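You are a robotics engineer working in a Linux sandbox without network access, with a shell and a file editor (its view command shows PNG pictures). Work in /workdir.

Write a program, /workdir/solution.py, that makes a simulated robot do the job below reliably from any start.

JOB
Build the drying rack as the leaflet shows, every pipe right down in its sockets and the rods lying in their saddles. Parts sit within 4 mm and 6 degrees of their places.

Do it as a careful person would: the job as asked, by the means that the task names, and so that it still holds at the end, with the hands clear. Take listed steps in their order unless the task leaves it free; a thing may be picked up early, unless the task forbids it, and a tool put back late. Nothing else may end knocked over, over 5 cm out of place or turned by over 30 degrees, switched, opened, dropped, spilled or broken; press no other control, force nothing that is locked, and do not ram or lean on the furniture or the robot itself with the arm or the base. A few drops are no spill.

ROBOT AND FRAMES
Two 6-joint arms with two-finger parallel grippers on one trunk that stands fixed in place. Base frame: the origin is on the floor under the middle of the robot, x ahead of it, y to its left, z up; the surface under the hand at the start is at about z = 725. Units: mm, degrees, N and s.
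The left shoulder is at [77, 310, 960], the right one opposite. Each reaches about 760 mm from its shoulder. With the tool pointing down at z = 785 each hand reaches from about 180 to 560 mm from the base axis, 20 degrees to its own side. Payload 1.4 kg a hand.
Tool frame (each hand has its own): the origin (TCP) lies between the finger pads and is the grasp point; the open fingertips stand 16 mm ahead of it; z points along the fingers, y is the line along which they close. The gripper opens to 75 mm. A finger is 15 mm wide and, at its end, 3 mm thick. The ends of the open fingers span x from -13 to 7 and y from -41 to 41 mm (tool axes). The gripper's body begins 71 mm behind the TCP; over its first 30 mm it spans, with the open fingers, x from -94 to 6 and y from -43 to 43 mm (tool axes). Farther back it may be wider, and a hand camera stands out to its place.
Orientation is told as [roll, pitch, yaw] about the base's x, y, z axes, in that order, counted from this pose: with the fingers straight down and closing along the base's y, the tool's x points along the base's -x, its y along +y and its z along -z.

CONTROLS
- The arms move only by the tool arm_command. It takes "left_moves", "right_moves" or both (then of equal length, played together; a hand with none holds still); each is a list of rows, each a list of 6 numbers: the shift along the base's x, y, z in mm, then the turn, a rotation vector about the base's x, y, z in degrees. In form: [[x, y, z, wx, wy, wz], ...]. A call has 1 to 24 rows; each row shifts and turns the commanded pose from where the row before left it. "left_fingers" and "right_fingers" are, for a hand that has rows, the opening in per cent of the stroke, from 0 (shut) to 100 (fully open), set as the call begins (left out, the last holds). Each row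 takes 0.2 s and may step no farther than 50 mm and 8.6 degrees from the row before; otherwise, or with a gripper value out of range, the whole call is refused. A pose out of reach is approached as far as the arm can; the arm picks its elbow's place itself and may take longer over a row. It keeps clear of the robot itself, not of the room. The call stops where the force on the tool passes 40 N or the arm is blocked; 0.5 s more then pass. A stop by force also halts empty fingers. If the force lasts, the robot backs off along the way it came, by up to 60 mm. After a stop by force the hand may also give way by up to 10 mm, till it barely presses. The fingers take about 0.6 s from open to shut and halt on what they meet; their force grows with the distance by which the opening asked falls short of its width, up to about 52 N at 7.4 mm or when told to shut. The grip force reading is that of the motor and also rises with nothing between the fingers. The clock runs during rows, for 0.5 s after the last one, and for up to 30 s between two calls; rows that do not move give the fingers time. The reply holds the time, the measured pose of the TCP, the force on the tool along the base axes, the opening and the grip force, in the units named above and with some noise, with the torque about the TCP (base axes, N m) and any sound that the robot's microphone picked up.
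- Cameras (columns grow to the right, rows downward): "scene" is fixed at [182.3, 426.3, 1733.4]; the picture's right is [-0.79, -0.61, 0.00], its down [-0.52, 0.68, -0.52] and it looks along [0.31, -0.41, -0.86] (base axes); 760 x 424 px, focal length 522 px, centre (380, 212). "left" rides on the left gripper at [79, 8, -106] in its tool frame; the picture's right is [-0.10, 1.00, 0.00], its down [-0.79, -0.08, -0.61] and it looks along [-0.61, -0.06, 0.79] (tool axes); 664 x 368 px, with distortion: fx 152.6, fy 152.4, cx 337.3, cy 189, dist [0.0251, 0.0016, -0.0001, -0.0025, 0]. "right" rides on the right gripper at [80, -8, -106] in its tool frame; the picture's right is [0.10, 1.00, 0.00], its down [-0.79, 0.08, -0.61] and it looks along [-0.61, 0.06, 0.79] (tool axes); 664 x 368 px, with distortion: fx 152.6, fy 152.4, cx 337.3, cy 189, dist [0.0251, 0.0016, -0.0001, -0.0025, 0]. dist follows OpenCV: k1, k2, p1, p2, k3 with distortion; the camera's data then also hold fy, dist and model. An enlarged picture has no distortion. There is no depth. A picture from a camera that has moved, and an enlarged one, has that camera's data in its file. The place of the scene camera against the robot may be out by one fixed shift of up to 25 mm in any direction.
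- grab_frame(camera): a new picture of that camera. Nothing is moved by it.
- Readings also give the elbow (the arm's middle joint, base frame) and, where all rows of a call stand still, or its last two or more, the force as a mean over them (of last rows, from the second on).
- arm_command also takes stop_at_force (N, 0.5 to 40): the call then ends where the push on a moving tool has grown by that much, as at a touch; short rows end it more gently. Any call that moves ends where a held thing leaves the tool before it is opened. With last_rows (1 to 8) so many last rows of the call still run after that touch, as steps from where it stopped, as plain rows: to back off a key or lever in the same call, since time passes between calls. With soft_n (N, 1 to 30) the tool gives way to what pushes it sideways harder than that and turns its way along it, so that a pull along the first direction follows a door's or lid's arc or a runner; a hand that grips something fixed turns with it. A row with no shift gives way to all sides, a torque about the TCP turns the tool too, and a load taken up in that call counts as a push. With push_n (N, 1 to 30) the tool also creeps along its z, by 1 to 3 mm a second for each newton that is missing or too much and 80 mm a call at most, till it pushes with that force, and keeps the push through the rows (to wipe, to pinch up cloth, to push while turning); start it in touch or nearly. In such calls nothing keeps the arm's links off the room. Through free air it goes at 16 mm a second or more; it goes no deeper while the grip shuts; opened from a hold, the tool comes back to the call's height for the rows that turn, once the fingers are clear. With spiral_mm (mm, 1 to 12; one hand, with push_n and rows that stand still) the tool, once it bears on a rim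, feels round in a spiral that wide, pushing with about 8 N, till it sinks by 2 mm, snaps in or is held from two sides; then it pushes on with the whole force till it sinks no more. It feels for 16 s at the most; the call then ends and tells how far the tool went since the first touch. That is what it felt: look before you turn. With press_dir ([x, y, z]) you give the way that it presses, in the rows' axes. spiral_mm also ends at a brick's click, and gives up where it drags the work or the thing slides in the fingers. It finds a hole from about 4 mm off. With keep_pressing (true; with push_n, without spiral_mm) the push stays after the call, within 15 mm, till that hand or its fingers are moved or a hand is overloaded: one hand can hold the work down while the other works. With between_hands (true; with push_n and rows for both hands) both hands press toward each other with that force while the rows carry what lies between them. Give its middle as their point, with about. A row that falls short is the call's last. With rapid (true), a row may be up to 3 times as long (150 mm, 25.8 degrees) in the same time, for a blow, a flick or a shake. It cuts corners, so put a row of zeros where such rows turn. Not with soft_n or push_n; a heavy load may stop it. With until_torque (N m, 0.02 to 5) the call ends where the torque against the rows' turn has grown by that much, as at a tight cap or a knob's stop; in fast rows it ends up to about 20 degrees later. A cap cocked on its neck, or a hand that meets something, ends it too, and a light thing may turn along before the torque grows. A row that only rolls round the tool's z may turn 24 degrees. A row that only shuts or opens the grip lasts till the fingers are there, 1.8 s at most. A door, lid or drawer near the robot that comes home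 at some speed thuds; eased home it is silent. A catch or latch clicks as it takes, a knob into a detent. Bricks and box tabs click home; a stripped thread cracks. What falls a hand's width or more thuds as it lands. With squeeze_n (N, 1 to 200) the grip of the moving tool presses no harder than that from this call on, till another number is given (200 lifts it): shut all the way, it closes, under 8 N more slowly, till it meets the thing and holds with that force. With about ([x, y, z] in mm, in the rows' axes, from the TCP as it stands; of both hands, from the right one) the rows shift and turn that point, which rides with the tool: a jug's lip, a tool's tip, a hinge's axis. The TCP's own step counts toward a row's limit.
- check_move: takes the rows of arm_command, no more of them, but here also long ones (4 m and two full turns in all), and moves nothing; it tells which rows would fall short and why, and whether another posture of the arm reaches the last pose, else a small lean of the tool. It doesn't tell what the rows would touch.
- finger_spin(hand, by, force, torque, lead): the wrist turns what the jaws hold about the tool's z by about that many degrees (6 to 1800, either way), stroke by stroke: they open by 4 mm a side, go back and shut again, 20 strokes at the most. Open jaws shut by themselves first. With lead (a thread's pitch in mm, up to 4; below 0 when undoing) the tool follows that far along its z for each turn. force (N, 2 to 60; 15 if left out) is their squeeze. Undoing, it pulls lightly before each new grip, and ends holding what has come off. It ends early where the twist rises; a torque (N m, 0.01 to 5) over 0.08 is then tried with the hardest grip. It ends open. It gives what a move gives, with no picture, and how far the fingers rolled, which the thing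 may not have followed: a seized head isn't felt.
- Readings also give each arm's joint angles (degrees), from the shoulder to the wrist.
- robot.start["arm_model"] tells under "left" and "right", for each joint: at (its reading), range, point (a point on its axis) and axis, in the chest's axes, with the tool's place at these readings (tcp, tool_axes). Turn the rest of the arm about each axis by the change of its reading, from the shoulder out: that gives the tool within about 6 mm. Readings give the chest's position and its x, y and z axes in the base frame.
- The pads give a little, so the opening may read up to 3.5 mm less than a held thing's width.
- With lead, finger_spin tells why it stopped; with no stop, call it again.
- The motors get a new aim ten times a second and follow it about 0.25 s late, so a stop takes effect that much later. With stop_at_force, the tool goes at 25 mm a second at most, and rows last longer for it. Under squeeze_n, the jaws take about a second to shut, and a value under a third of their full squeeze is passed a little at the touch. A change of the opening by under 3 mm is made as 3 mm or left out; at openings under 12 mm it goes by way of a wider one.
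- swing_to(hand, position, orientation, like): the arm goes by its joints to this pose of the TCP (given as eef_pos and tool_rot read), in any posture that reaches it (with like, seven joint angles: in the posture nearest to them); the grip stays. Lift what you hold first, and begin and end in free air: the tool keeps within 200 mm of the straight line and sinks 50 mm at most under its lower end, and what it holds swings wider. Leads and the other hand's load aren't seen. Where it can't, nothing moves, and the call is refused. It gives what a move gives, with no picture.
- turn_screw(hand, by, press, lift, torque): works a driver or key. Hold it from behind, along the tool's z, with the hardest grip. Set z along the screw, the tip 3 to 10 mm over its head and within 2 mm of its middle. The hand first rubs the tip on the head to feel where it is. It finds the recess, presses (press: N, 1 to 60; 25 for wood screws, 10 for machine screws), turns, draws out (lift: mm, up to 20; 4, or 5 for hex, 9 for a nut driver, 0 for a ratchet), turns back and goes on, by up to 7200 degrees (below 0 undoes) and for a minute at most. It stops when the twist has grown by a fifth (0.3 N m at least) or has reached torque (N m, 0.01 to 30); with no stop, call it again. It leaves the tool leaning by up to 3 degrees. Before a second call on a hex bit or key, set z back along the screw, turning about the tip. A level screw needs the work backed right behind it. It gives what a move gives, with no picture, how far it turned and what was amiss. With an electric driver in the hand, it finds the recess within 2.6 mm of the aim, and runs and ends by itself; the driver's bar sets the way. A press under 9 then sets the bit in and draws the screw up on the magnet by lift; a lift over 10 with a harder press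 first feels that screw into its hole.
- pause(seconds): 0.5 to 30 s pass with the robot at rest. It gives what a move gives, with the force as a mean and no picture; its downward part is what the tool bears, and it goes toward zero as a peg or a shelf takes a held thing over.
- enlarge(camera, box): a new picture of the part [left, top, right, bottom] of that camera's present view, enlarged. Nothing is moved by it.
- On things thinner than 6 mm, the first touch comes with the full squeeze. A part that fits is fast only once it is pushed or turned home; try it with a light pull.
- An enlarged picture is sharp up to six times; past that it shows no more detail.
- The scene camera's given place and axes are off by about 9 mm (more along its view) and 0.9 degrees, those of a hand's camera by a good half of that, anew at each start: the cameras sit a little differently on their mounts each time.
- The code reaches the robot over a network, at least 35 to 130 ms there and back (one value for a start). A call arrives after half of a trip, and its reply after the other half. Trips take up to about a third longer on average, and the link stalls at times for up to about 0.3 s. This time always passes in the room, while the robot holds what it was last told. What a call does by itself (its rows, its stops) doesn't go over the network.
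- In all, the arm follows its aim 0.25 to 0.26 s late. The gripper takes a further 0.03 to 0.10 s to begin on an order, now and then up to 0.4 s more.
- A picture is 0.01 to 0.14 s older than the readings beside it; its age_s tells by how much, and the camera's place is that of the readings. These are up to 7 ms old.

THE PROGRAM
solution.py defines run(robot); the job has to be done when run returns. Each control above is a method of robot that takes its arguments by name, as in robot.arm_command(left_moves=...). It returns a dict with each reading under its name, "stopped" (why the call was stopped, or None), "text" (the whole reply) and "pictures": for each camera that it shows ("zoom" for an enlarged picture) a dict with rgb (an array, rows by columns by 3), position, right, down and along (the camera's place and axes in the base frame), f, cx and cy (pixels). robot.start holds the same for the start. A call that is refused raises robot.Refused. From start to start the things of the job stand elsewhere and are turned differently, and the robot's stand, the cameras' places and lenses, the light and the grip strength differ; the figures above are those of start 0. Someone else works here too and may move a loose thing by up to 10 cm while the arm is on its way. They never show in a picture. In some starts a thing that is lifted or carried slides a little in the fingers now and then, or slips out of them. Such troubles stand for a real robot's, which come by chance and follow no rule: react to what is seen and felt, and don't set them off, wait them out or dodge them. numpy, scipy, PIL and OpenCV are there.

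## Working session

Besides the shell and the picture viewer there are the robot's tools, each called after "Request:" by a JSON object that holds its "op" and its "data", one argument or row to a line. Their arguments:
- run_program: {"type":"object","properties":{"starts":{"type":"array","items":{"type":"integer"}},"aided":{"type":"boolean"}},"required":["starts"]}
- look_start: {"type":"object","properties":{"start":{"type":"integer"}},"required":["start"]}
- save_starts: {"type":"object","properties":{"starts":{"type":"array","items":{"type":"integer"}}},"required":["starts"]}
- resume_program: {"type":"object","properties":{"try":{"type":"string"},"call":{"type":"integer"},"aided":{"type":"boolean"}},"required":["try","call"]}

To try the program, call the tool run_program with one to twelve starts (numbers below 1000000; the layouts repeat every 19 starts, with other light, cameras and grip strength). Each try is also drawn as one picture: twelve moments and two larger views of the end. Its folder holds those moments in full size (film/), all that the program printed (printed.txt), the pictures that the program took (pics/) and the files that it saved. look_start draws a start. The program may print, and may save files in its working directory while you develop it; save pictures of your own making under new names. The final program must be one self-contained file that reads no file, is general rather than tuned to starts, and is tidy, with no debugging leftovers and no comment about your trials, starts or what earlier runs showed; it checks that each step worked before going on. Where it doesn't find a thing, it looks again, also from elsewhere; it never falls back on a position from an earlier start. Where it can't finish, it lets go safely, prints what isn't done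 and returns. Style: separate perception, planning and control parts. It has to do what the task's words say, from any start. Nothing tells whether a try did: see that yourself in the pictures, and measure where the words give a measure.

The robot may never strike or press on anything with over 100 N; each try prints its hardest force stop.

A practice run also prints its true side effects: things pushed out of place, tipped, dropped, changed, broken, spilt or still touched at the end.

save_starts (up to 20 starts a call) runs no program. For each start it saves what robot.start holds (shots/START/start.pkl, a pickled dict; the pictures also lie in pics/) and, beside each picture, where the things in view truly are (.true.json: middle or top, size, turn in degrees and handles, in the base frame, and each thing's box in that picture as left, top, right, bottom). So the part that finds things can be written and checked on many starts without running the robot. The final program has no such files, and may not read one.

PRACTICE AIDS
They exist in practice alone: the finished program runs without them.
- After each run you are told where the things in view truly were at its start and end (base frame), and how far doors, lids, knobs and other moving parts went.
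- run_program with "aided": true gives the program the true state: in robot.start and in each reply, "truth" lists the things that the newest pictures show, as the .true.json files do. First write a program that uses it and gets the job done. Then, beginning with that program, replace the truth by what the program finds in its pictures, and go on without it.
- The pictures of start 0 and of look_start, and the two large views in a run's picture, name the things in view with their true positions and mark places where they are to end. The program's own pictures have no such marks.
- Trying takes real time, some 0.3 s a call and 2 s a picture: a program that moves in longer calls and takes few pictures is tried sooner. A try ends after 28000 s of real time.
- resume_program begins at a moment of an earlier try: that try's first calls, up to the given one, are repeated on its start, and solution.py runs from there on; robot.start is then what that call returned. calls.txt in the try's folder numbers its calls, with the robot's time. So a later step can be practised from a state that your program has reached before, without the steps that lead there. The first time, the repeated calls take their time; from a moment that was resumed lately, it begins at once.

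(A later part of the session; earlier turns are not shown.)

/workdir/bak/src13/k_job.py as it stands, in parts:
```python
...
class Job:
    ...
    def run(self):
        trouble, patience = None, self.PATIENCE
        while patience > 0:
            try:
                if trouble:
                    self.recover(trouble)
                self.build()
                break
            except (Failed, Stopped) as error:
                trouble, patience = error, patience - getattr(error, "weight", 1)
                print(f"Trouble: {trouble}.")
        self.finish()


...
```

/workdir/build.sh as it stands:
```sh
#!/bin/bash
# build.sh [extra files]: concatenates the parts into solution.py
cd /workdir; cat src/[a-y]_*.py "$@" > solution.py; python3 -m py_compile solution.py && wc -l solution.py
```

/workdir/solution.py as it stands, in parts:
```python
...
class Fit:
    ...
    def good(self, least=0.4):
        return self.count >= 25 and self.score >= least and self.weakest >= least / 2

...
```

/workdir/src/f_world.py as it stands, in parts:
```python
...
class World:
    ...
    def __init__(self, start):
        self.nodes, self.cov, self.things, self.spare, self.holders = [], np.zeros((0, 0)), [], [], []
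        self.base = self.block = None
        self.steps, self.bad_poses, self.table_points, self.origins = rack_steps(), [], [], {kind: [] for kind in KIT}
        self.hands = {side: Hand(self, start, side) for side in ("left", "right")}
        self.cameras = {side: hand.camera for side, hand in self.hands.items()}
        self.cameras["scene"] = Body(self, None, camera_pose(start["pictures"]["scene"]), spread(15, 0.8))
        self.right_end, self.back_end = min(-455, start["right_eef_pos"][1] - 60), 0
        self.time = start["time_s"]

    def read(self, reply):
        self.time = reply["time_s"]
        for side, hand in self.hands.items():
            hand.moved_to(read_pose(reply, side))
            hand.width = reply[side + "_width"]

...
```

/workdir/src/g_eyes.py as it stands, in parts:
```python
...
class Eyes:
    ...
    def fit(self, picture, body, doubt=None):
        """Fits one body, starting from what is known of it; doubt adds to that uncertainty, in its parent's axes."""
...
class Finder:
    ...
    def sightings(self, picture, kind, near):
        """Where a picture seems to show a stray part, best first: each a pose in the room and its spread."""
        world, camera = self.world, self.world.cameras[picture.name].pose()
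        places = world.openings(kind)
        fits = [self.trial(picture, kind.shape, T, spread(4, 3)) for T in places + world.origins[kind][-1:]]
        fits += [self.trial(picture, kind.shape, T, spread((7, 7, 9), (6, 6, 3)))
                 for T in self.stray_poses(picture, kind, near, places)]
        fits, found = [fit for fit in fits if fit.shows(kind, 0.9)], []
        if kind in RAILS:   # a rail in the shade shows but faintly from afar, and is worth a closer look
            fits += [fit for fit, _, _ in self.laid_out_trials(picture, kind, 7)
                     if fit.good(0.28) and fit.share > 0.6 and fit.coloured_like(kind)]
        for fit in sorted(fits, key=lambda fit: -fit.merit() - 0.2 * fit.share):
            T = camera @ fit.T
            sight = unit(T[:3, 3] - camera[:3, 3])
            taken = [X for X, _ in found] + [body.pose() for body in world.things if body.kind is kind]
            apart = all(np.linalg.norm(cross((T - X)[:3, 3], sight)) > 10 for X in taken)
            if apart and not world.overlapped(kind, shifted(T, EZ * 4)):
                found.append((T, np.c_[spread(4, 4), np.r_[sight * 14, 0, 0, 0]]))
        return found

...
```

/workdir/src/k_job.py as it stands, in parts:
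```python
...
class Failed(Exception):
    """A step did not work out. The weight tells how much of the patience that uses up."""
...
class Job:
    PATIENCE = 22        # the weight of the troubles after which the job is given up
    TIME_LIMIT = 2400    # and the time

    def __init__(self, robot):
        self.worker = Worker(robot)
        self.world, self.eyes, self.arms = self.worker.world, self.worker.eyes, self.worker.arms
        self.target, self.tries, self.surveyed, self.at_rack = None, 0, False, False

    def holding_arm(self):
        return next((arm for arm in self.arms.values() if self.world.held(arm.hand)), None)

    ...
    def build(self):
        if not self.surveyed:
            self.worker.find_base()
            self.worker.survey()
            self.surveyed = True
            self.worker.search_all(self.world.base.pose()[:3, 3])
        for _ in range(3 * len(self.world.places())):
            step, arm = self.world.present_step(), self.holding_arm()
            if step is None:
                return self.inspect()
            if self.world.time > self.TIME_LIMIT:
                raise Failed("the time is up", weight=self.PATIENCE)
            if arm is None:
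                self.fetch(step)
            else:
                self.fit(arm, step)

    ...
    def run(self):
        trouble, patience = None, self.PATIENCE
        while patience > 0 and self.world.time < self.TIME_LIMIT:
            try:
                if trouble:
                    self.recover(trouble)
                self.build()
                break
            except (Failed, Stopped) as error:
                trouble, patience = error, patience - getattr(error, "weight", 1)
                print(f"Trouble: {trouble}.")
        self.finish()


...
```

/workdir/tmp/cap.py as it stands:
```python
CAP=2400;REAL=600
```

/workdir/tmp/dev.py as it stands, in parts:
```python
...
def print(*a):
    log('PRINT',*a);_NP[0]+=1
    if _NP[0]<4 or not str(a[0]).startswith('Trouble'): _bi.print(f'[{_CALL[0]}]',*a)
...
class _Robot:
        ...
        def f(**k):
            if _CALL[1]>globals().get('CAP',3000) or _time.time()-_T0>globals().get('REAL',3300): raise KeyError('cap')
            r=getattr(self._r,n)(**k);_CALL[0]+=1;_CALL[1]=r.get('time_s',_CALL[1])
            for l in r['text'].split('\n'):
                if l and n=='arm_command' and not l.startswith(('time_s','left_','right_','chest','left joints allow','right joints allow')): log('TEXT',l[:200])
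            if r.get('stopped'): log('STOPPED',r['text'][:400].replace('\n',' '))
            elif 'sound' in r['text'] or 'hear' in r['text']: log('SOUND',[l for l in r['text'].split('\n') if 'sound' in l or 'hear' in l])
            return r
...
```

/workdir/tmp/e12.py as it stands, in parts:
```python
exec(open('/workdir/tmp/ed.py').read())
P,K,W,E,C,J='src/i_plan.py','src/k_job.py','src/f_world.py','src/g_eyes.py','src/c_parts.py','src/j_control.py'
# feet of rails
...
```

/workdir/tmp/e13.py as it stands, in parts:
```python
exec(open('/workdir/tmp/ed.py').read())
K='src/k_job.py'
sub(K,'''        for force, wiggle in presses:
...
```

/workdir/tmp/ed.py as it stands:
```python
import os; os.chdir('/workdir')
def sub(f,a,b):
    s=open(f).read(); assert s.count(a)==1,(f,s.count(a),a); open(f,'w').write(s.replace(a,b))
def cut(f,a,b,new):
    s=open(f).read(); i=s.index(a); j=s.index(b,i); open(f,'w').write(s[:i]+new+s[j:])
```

```bash
cd /workdir; uptime; nproc; for s in 278 297 316 335 354 373 392 411 270 271; do echo "== $s $(tail -1 runs/032_start$s/log.txt)"; grep -E "SURVEYED" runs/032_start$s/log.txt | grep -o "^\[[0-9]* [0-9]*s\]\|elbow rail#[0-9]*', [0-9, -]*" | tr '\n' ' '; echo; grep -E "SEARCH|CONFIRM|PRINT|  -> |elbow rail#24 s" runs/032_start$s/log.txt | sed -E 's/ +/ /g' | cut -c1-90; done; for r in 031_start266 031_start281 030_start236 032_start270; do python3 - $r <<'E'
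import sys,os,glob
r=sys.argv[1];f=sorted(glob.glob(f'/workdir/runs/{r}/s*.pkl'),key=lambda p:int(os.path.basename(p)[1:-4]))
print(r,[(os.path.basename(p),round(os.path.getmtime(p)-os.path.getmtime(f[0]))) for p in f[:6]])
E
done
```

```text
 08:01:44 up 21:54,  0 users,  load average: 0.33, 1.25, 1.37
2
== 278 [70 239s] END cpu 107 MB 337 real 610
[56 170s] elbow rail#20', 8, 568, -483, 748 
[56 170s] SEARCH elbow rail [ 526.1 -101.4 725. ]
[59 175s] CONFIRM? elbow rail#24 [337.7 101.8 754.7] [ 0.1 1. -0.1]
[63 205s] v31 l f283 elbow rail#24 s0.18 w0.15 n159 sh1.00 z0.8 d[ 1. -2.9 -0.5 2.1 0.6 -0
[65 210s] v32 l f277 elbow rail#24 s0.14 w0.11 n154 sh1.00 z0.7 d[ 1.3 5.7 -3.4 -0.7 -0.6 
[65 210s] CONFIRMED False [337.7 101.8 754.7] [ 0.1 1. -0.1] [ 1. -0.1 -0. ]
== 297 [84 228s] END cpu 71 MB 312 real 601
[54 157s] elbow rail#18', 6, 539, -623, 746 elbow rail#19', 6, 566, -483, 748 
[54 157s] SEARCH short pipe [ 526. -102.2 725. ]
[56 161s] CONFIRM? short pipe#24 [472.5 119.2 777.8] [-0. -0. 1.]
[61 181s] CONFIRMED True [471.2 114.2 780.1] [-0. 0. 1.] [ 1. -0. 0.]
== 316 [68 227s] END cpu 111 MB 333 real 605
[64 196s] elbow rail#21', 8, 567, -483, 748 
[64 196s] SEARCH elbow rail [ 526.4 -101.8 725. ]
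[67 202s] CONFIRM? elbow rail#20 [345. 75.8 738.2] [-0. 1. 0.]
== 335 [104 209s] END cpu 56 MB 297 real 603
[26 83s] elbow rail#20', 3, 565, -483, 748 elbow rail#24', 2, 537, -623, 747 
[24 76s] v15 NEW elbow rail#24 s0.53 w0.46 [ 536.2 -623.4 745.9]
[26 83s] v16 r f305 elbow rail#24 s0.36 w0.36 n116 sh1.00 z1.0 d[-1. 0.8 0.9 -0.1 0.2 -0.2
[55 129s] -> True [ 0. 0.6 -19. ] [0.4, -0.3, 0.6]
[91 187s] -> True [ -0. -0.6 -18.6] [-2.2, 1.3, -1.5]
== 354 [74 250s] END cpu 108 MB 341 real 613
[59 186s] elbow rail#18', 6, 568, -483, 748 
[59 186s] SEARCH elbow rail [ 526.5 -101.5 725. ]
[62 191s] CONFIRM? elbow rail#24 [ 345.3 -287.3 747.3] [ 0. -1. 0.]
[64 214s] v31 r f270 elbow rail#24 s0.33 w0.03 n121 sh1.00 z2.1 d[ -7.7 -7.1 -11.2 -0.3 0.
[66 220s] v32 r f268 elbow rail#24 s0.24 w0.13 n139 sh1.00 z1.5 d[-5.5 2.8 3. -2.3 1.9 -0.
[66 220s] CONFIRMED False [ 345.3 -287.3 747.3] [ 0. -1. 0.] [-0. 0. 1.]
[66 220s] CONFIRM? elbow rail#24 [ 344.6 -230.7 747.3] [ 0. -1. 0.]
[68 222s] v33 r f276 elbow rail#24 s0.27 w0.12 n112 sh1.00 z1.0 d[-1.9 9.8 8.4 -0.7 0.7 -1
[71 231s] v34 r f269 elbow rail#24 s0.26 w0.17 n156 sh1.00 z1.1 d[-3.3 -4.7 -5.9 -1.1 1. -
[71 231s] CONFIRMED False [ 344.6 -230.7 747.3] [ 0. -1. 0.] [0. 0. 1.]
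== 373 [75 224s] END cpu 89 MB 295 real 611
[62 196s] elbow rail#18', 6, 567, -484, 747 elbow rail#22', 1, 538, -623, 747 
== 392 [64 218s] END cpu 109 MB 295 real 606
[55 198s] elbow rail#11', 6, 565, -483, 747 elbow rail#24', 2, 536, -622, 747 
[53 193s] v27 NEW elbow rail#24 s0.40 w0.38 [ 535.9 -621.6 746.9]
[55 198s] v28 r f310 elbow rail#24 s0.47 w0.41 n122 sh1.00 z0.4 d[-0.1 -0.2 0.2 0. -0.1 0.
== 411 [79 221s] END cpu 85 MB 295 real 603
[59 180s] elbow rail#24', 7, 566, -483, 747 elbow rail#20', 2, 536, -623, 747 
[22 65s] v14 NEW elbow rail#24 s0.62 w0.50 [ 565. -483. 747.]
[24 76s] v15 r f302 elbow rail#24 s0.39 w0.31 n117 sh1.00 z0.5 d[ 0.6 -0. -0.4 0. -0.1 0. 
[44 142s] v23 r f284 elbow rail#24 s0.57 w0.46 n78 sh0.80 z0.6 d[-0.1 -0.3 0.1 0.1 0. 0. ]
[46 148s] v24 r f296 elbow rail#24 s0.61 w0.48 n93 sh0.97 z0.3 d[-0.2 0. 0.3 0. 0. -0. ]
[54 167s] v27 r f295 elbow rail#24 s0.64 w0.55 n90 sh0.83 z0.3 d[-0.1 -0.1 0.1 0.1 0. 0. ]
[56 171s] v28 r f289 elbow rail#24 s0.63 w0.56 n103 sh1.00 z0.6 d[-0.2 -0. 0.6 0. -0.1 -0.
[59 180s] v29 r f298 elbow rail#24 s0.37 w0.33 n119 sh0.92 z1.0 d[-0.6 0.4 0.5 0. -0. -0. 
== 270 [90 213s] END cpu 64 MB 299 real 604
[38 122s] elbow rail#20', 2, 518, -295, 747 elbow rail#24', 2, 635, -399, 747 
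[36 115s] v19 NEW elbow rail#24 s0.56 w0.50 [ 639.3 -396.4 747.1]
[38 122s] v20 r f310 elbow rail#24 s0.67 w0.59 n97 sh1.00 z0.4 d[-0. 0.1 -0.1 0.3 0.1 -0. 
[68 173s] -> True [ -0. -0.1 -18.6] [-0.1, 0.7, 2.7]
== 271 [88 192s] END cpu 60 MB 298 real 600
[28 92s] elbow rail#19', 3, 455, -354, 747 elbow rail#24', 2, 454, -466, 747 
[26 84s] v16 NEW elbow rail#24 s0.69 w0.62 [ 454. -466.1 747.1]
[28 92s] v17 r f293 elbow rail#24 s0.61 w0.51 n120 sh1.00 z0.6 d[ 0.2 0.3 0.1 -0.1 -0.1 0.
[62 150s] -> True [ -0.6 0.6 -18.2] [1.7, -1.7, -0.5]
031_start266 [('s68.pkl', 0), ('s82.pkl', 31), ('s100.pkl', 71), ('s115.pkl', 104), ('s133.pkl', 148), ('s146.pkl', 175)]
031_start281 [('s31.pkl', 0), ('s43.pkl', 32), ('s62.pkl', 85), ('s77.pkl', 116), ('s98.pkl', 171), ('s111.pkl', 202)]
030_start236 [('s36.pkl', 0), ('s49.pkl', 32), ('s71.pkl', 87), ('s83.pkl', 120), ('s104.pkl', 188), ('s124.pkl', 253)]
032_start270 [('s38.pkl', 0), ('s51.pkl', 65), ('s71.pkl', 150), ('s83.pkl', 204)]
```

```bash
cd /workdir; python3 - <<'E'
exec(open('/workdir/tmp/ed.py').read())
sub('src/f_world.py',"""        self.time = reply["time_s"]
""","")
sub('src/f_world.py',"""        self.time = start["time_s"]
""","")
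sub('src/k_job.py',"""    PATIENCE = 22        # the weight of the troubles after which the job is given up
    TIME_LIMIT = 2400    # and the time
""","""    PATIENCE = 22   # the weight of the troubles after which the job is given up
""")
sub('src/k_job.py',"""            if self.world.time > self.TIME_LIMIT:
                raise Failed("the time is up", weight=self.PATIENCE)
""","")
sub('src/k_job.py',"while patience > 0 and self.world.time < self.TIME_LIMIT:","while patience > 0:")
sub('src/g_eyes.py',"if fit.good(0.28) and fit.share > 0.6","if fit.good(0.27) and fit.weakest > 0.22 and fit.share > 0.6")
E
./build.sh; cp solution.py bak/clean14.py; cp -r src bak/src14; awk 'length>125{print FILENAME":"FNR": "length}' src/*.py
python3 - <<'E'
import symtable,builtins
src=open('/workdir/solution.py').read();g={};exec(compile(src,'s','exec'),g)
def walk(t):
    for s in t.get_symbols():
        if s.is_global() and s.is_referenced() and s.get_name() not in g and not hasattr(builtins,s.get_name()): print('undefined',t.get_name(),s.get_name())
    for c in t.get_children(): walk(c)
walk(symtable.symtable(src,'s','exec'));print('names ok')
E
diff -r bak/src13 src | grep '^>' | cut -c1-140 | head -60; echo 'CAP=2700;REAL=4900' > tmp/cap.py; ./build.sh tmp/dev.py tmp/cap.py
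```

```text
2453 solution.py
undefined top kind
undefined top xs
undefined top x
undefined top y
undefined top T
undefined top z
names ok
>         self.part, self.home, self.strict = None, T, False
>         self.misses, self.slide = 0, 0.0   # landings that have failed here, and the shift along x that they call for
>         bars = [0.27 if body.kind in RAILS and len(body.seen_from) > 1 else 0.33 for body in bodies]
>         return [body for body, bar in zip(bodies, bars) if self.eyes.locate(picture, body, bar) is False]
>     def laid_out_trials(self, picture, kind, count):
>         """Trials of a part, lying as the kit is laid out, at the free spots that match a picture best."""
>         rest, count = kind.rests[0], count + len(self.world.loose(kind))
>         poses = self.sweep(picture, TABLE + rest.T[2, 3], 6).poses(kind.shape, rest.T, rest.period, WORK_AREA, count)
>         poses = [T for T in poses if not self.world.overlapped(kind, T)]
>         return self.trials(picture, kind.shape, poses, spread((7, 7, 1), (1, 1, 3)))
> 
>         world, camera = self.world, self.world.cameras[picture.name].pose()
>         trials = [(*trial, kind) for kind in kinds for trial in self.laid_out_trials(picture, kind, 4)]
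>         fits, found = [fit for fit in fits if fit.shows(kind, 0.9)], []
>         if kind in RAILS:   # a rail in the shade shows but faintly from afar, and is worth a closer look
>             fits += [fit for fit, _, _ in self.laid_out_trials(picture, kind, 7)
>                      if fit.good(0.27) and fit.weakest > 0.22 and fit.share > 0.6 and fit.coloured_like(kind)]
>             apart = all(np.linalg.norm(cross((T - X)[:3, 3], sight)) > 10 for X in taken)
>             if apart and not world.overlapped(kind, shifted(T, EZ * 4)):
>     def in_line(self, within=11):
>         return np.linalg.norm(self.gaps()[:, :2], axis=1).max() < within
> 
>     def held_up_end(self):
>         """Which end of a rod, along the base's x, is held up while the other has sunk: -1 or 1; else 0."""
>         lag = self.gaps()[1, 2] - self.gaps()[0, 2]
>         return np.sign(lag) * (abs(lag) > 8)
>         for distance in (330, 280, 330, 280):
>             if not self.go_to_view(arm, point, distance, before):
>             aside = self.ASIDES[place.misses % len(self.ASIDES)] * ((0, 1.5) if part.kind is ROD else 1) + (place.slide, 0)
>                 if part.kind is ROD and not place.slide:
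>                 place.misses, place.slide = 0, 0.0
>             if part.kind is ROD:   # an end is held up when its cap lies on the saddle, not outside it
>                 place.slide = np.clip(place.slide + 2.5 * joint.held_up_end(), -7.5, 7.5)
>         if joint.deeper_than(5.5) and not joint.deeper_than(depth - 9):
>             arm.follow(arm.line(joint.tool(7 - depth), 25))
>         if joint.deeper_than(depth / 2 - 2) and not (joint.deeper_than(depth - 1) and joint.in_line(5)):
>             arm.follow(arm.line(joint.tool(-depth - 1), 25))
>     PATIENCE = 22   # the weight of the troubles after which the job is given up
2558 solution.py
```

```bash
cd /workdir; ls; tail -30 solution.py; cat tmp/cap.py
```

```text
__pycache__
bak
build.sh
pics
runs
shots
solution.py
src
start0
tmp
    def persistent_load(self,k): return np.zeros((*map(int,k.split()[1:]),3),np.uint8) if k.startswith('rgb ') else _known()[k]
_JOB=[None]
def _save(*a,**k):
    with open(f's{_CALL[0]}.pkl','wb') as f:
        p=_P(f);p.ids={id(v):k for k,v in _known().items()};p.dump((_JOB[0],_CALL,_N))
def _load(path):
    job,c,n=_U(open(path,'rb')).load();_CALL[:]=c;_N[:]=n;_JOB[0]=job
    return job
_wrap(Job,'__init__',lambda s,r:_JOB.__setitem__(0,s))
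_wrap(Job,'fetch',_save);_wrap(Job,'fit',_save)
_wrap(Arm,'press',None,lambda r,s,F,p,w=():log('  pressed',F,len(w),s.hand.pose()[:3,3],s.reply[s.side+'_force']))
_wrap(Arm,'feel',lambda s:setattr(s,'_a',s.aim-s.hand.q),lambda r,s:log('  felt',np.array2string(s.friction/DEG,precision=2)))
_wrap(World,'settle',lambda w,p:log('    settle',p.kind.name,(difference(p.part.T,p.home)/U6)[:3]))
_wrap(Job,'seen_seated',None,lambda r,s,n,pl:log('  SEATED',n,''.join(str(x)[0] for x in r),*[(difference(p.part.T,p.home)/U6)[:5] for p in pl[-2:] if p.part]))
_wrap(Worker,'centre',lambda s,a,j:log('  CENTRE',(difference(inv(s.world.base.pose())@j.part.pose(),j.place.home)/U6)[:3]),lambda r,s,a,j:log('  centred',(difference(inv(s.world.base.pose())@j.part.pose(),j.place.home)/U6)[:3]))
_wrap(Arm,'ease_up',lambda s,h,f:setattr(s,'_T',s.hand.pose()),lambda r,s,h,f:log('  eased',difference(s.hand.pose(),s._T)/U6))
_wrap(Job,'check_pipes',lambda s,p:log('CHECKPIPES'));_wrap(Joint,'askew',None,lambda r,s:log('    gaps',s.gaps().ravel()))
_wrap(Worker,'set_down',lambda s,a:log('SETDOWN'))
_run=run;_T0=_time.time()
def run(robot):
    import threading;_t=threading.Timer(globals().get('REAL',3300)+120,lambda:(log('WATCHDOG'),_os._exit(1)));_t.daemon=True;_t.start()
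    _W[0]=_Robot(robot)
    try:
        if 'RESUME' in globals(): globals().get('experiment',lambda j:j.run())(_load('/workdir/runs/'+RESUME))
        else: _run(_W[0])
    except Exception:
        log(_tb.format_exc());_bi.print(_tb.format_exc()[-150:])
    finally:
        _t.cancel();np.save('mot.npy',np.array(_MOT));_flush();log('END cpu',round(_time.process_time()),'MB',_res.getrusage(0).ru_maxrss//1024,'real',round(_time.time()-_T0))
CAP=2700;REAL=4900
CAP=2700;REAL=4900
```

```bash
cd /workdir; echo 'CAP=2700;REAL=4500' > tmp/cap.py; ./build.sh tmp/dev.py tmp/cap.py; tail -3 solution.py; grep -n "CAP\|REAL" solution.py; python -c "import ast;ast.parse(open('solution.py').read());print('ok')"
```

```text
2558 solution.py
    finally:
        _t.cancel();np.save('mot.npy',np.array(_MOT));_flush();log('END cpu',round(_time.process_time()),'MB',_res.getrusage(0).ru_maxrss//1024,'real',round(_time.time()-_T0))
CAP=2700;REAL=4500
290:PIPE_R, BORE_R, HUB_R, ROD_R, CAP_R = 10.65, 7.7, 14.58, 7.0, 10.4
353:        solids += [Tube((0, 0, s * 131), (0, 0, s * 138.5), CAP_R),
356:    rests = [Rest(shifted(LEVEL, EZ * 23), np.pi, False, cradle), Rest(shifted(LEVEL, EZ * CAP_R), np.pi)]
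686:        patches = [(np.linspace(0.05, 0.7, 10), kind.radius), (np.linspace(0.945, 0.965, 3), CAP_R)]
2509:            if _CALL[1]>globals().get('CAP',3000) or _time.time()-_T0>globals().get('REAL',3300): raise KeyError('cap')
2549:    import threading;_t=threading.Timer(globals().get('REAL',3300)+120,lambda:(log('WATCHDOG'),_os._exit(1)));_t.daemon=True;_t.start()
2558:CAP=2700;REAL=4500
ok
```

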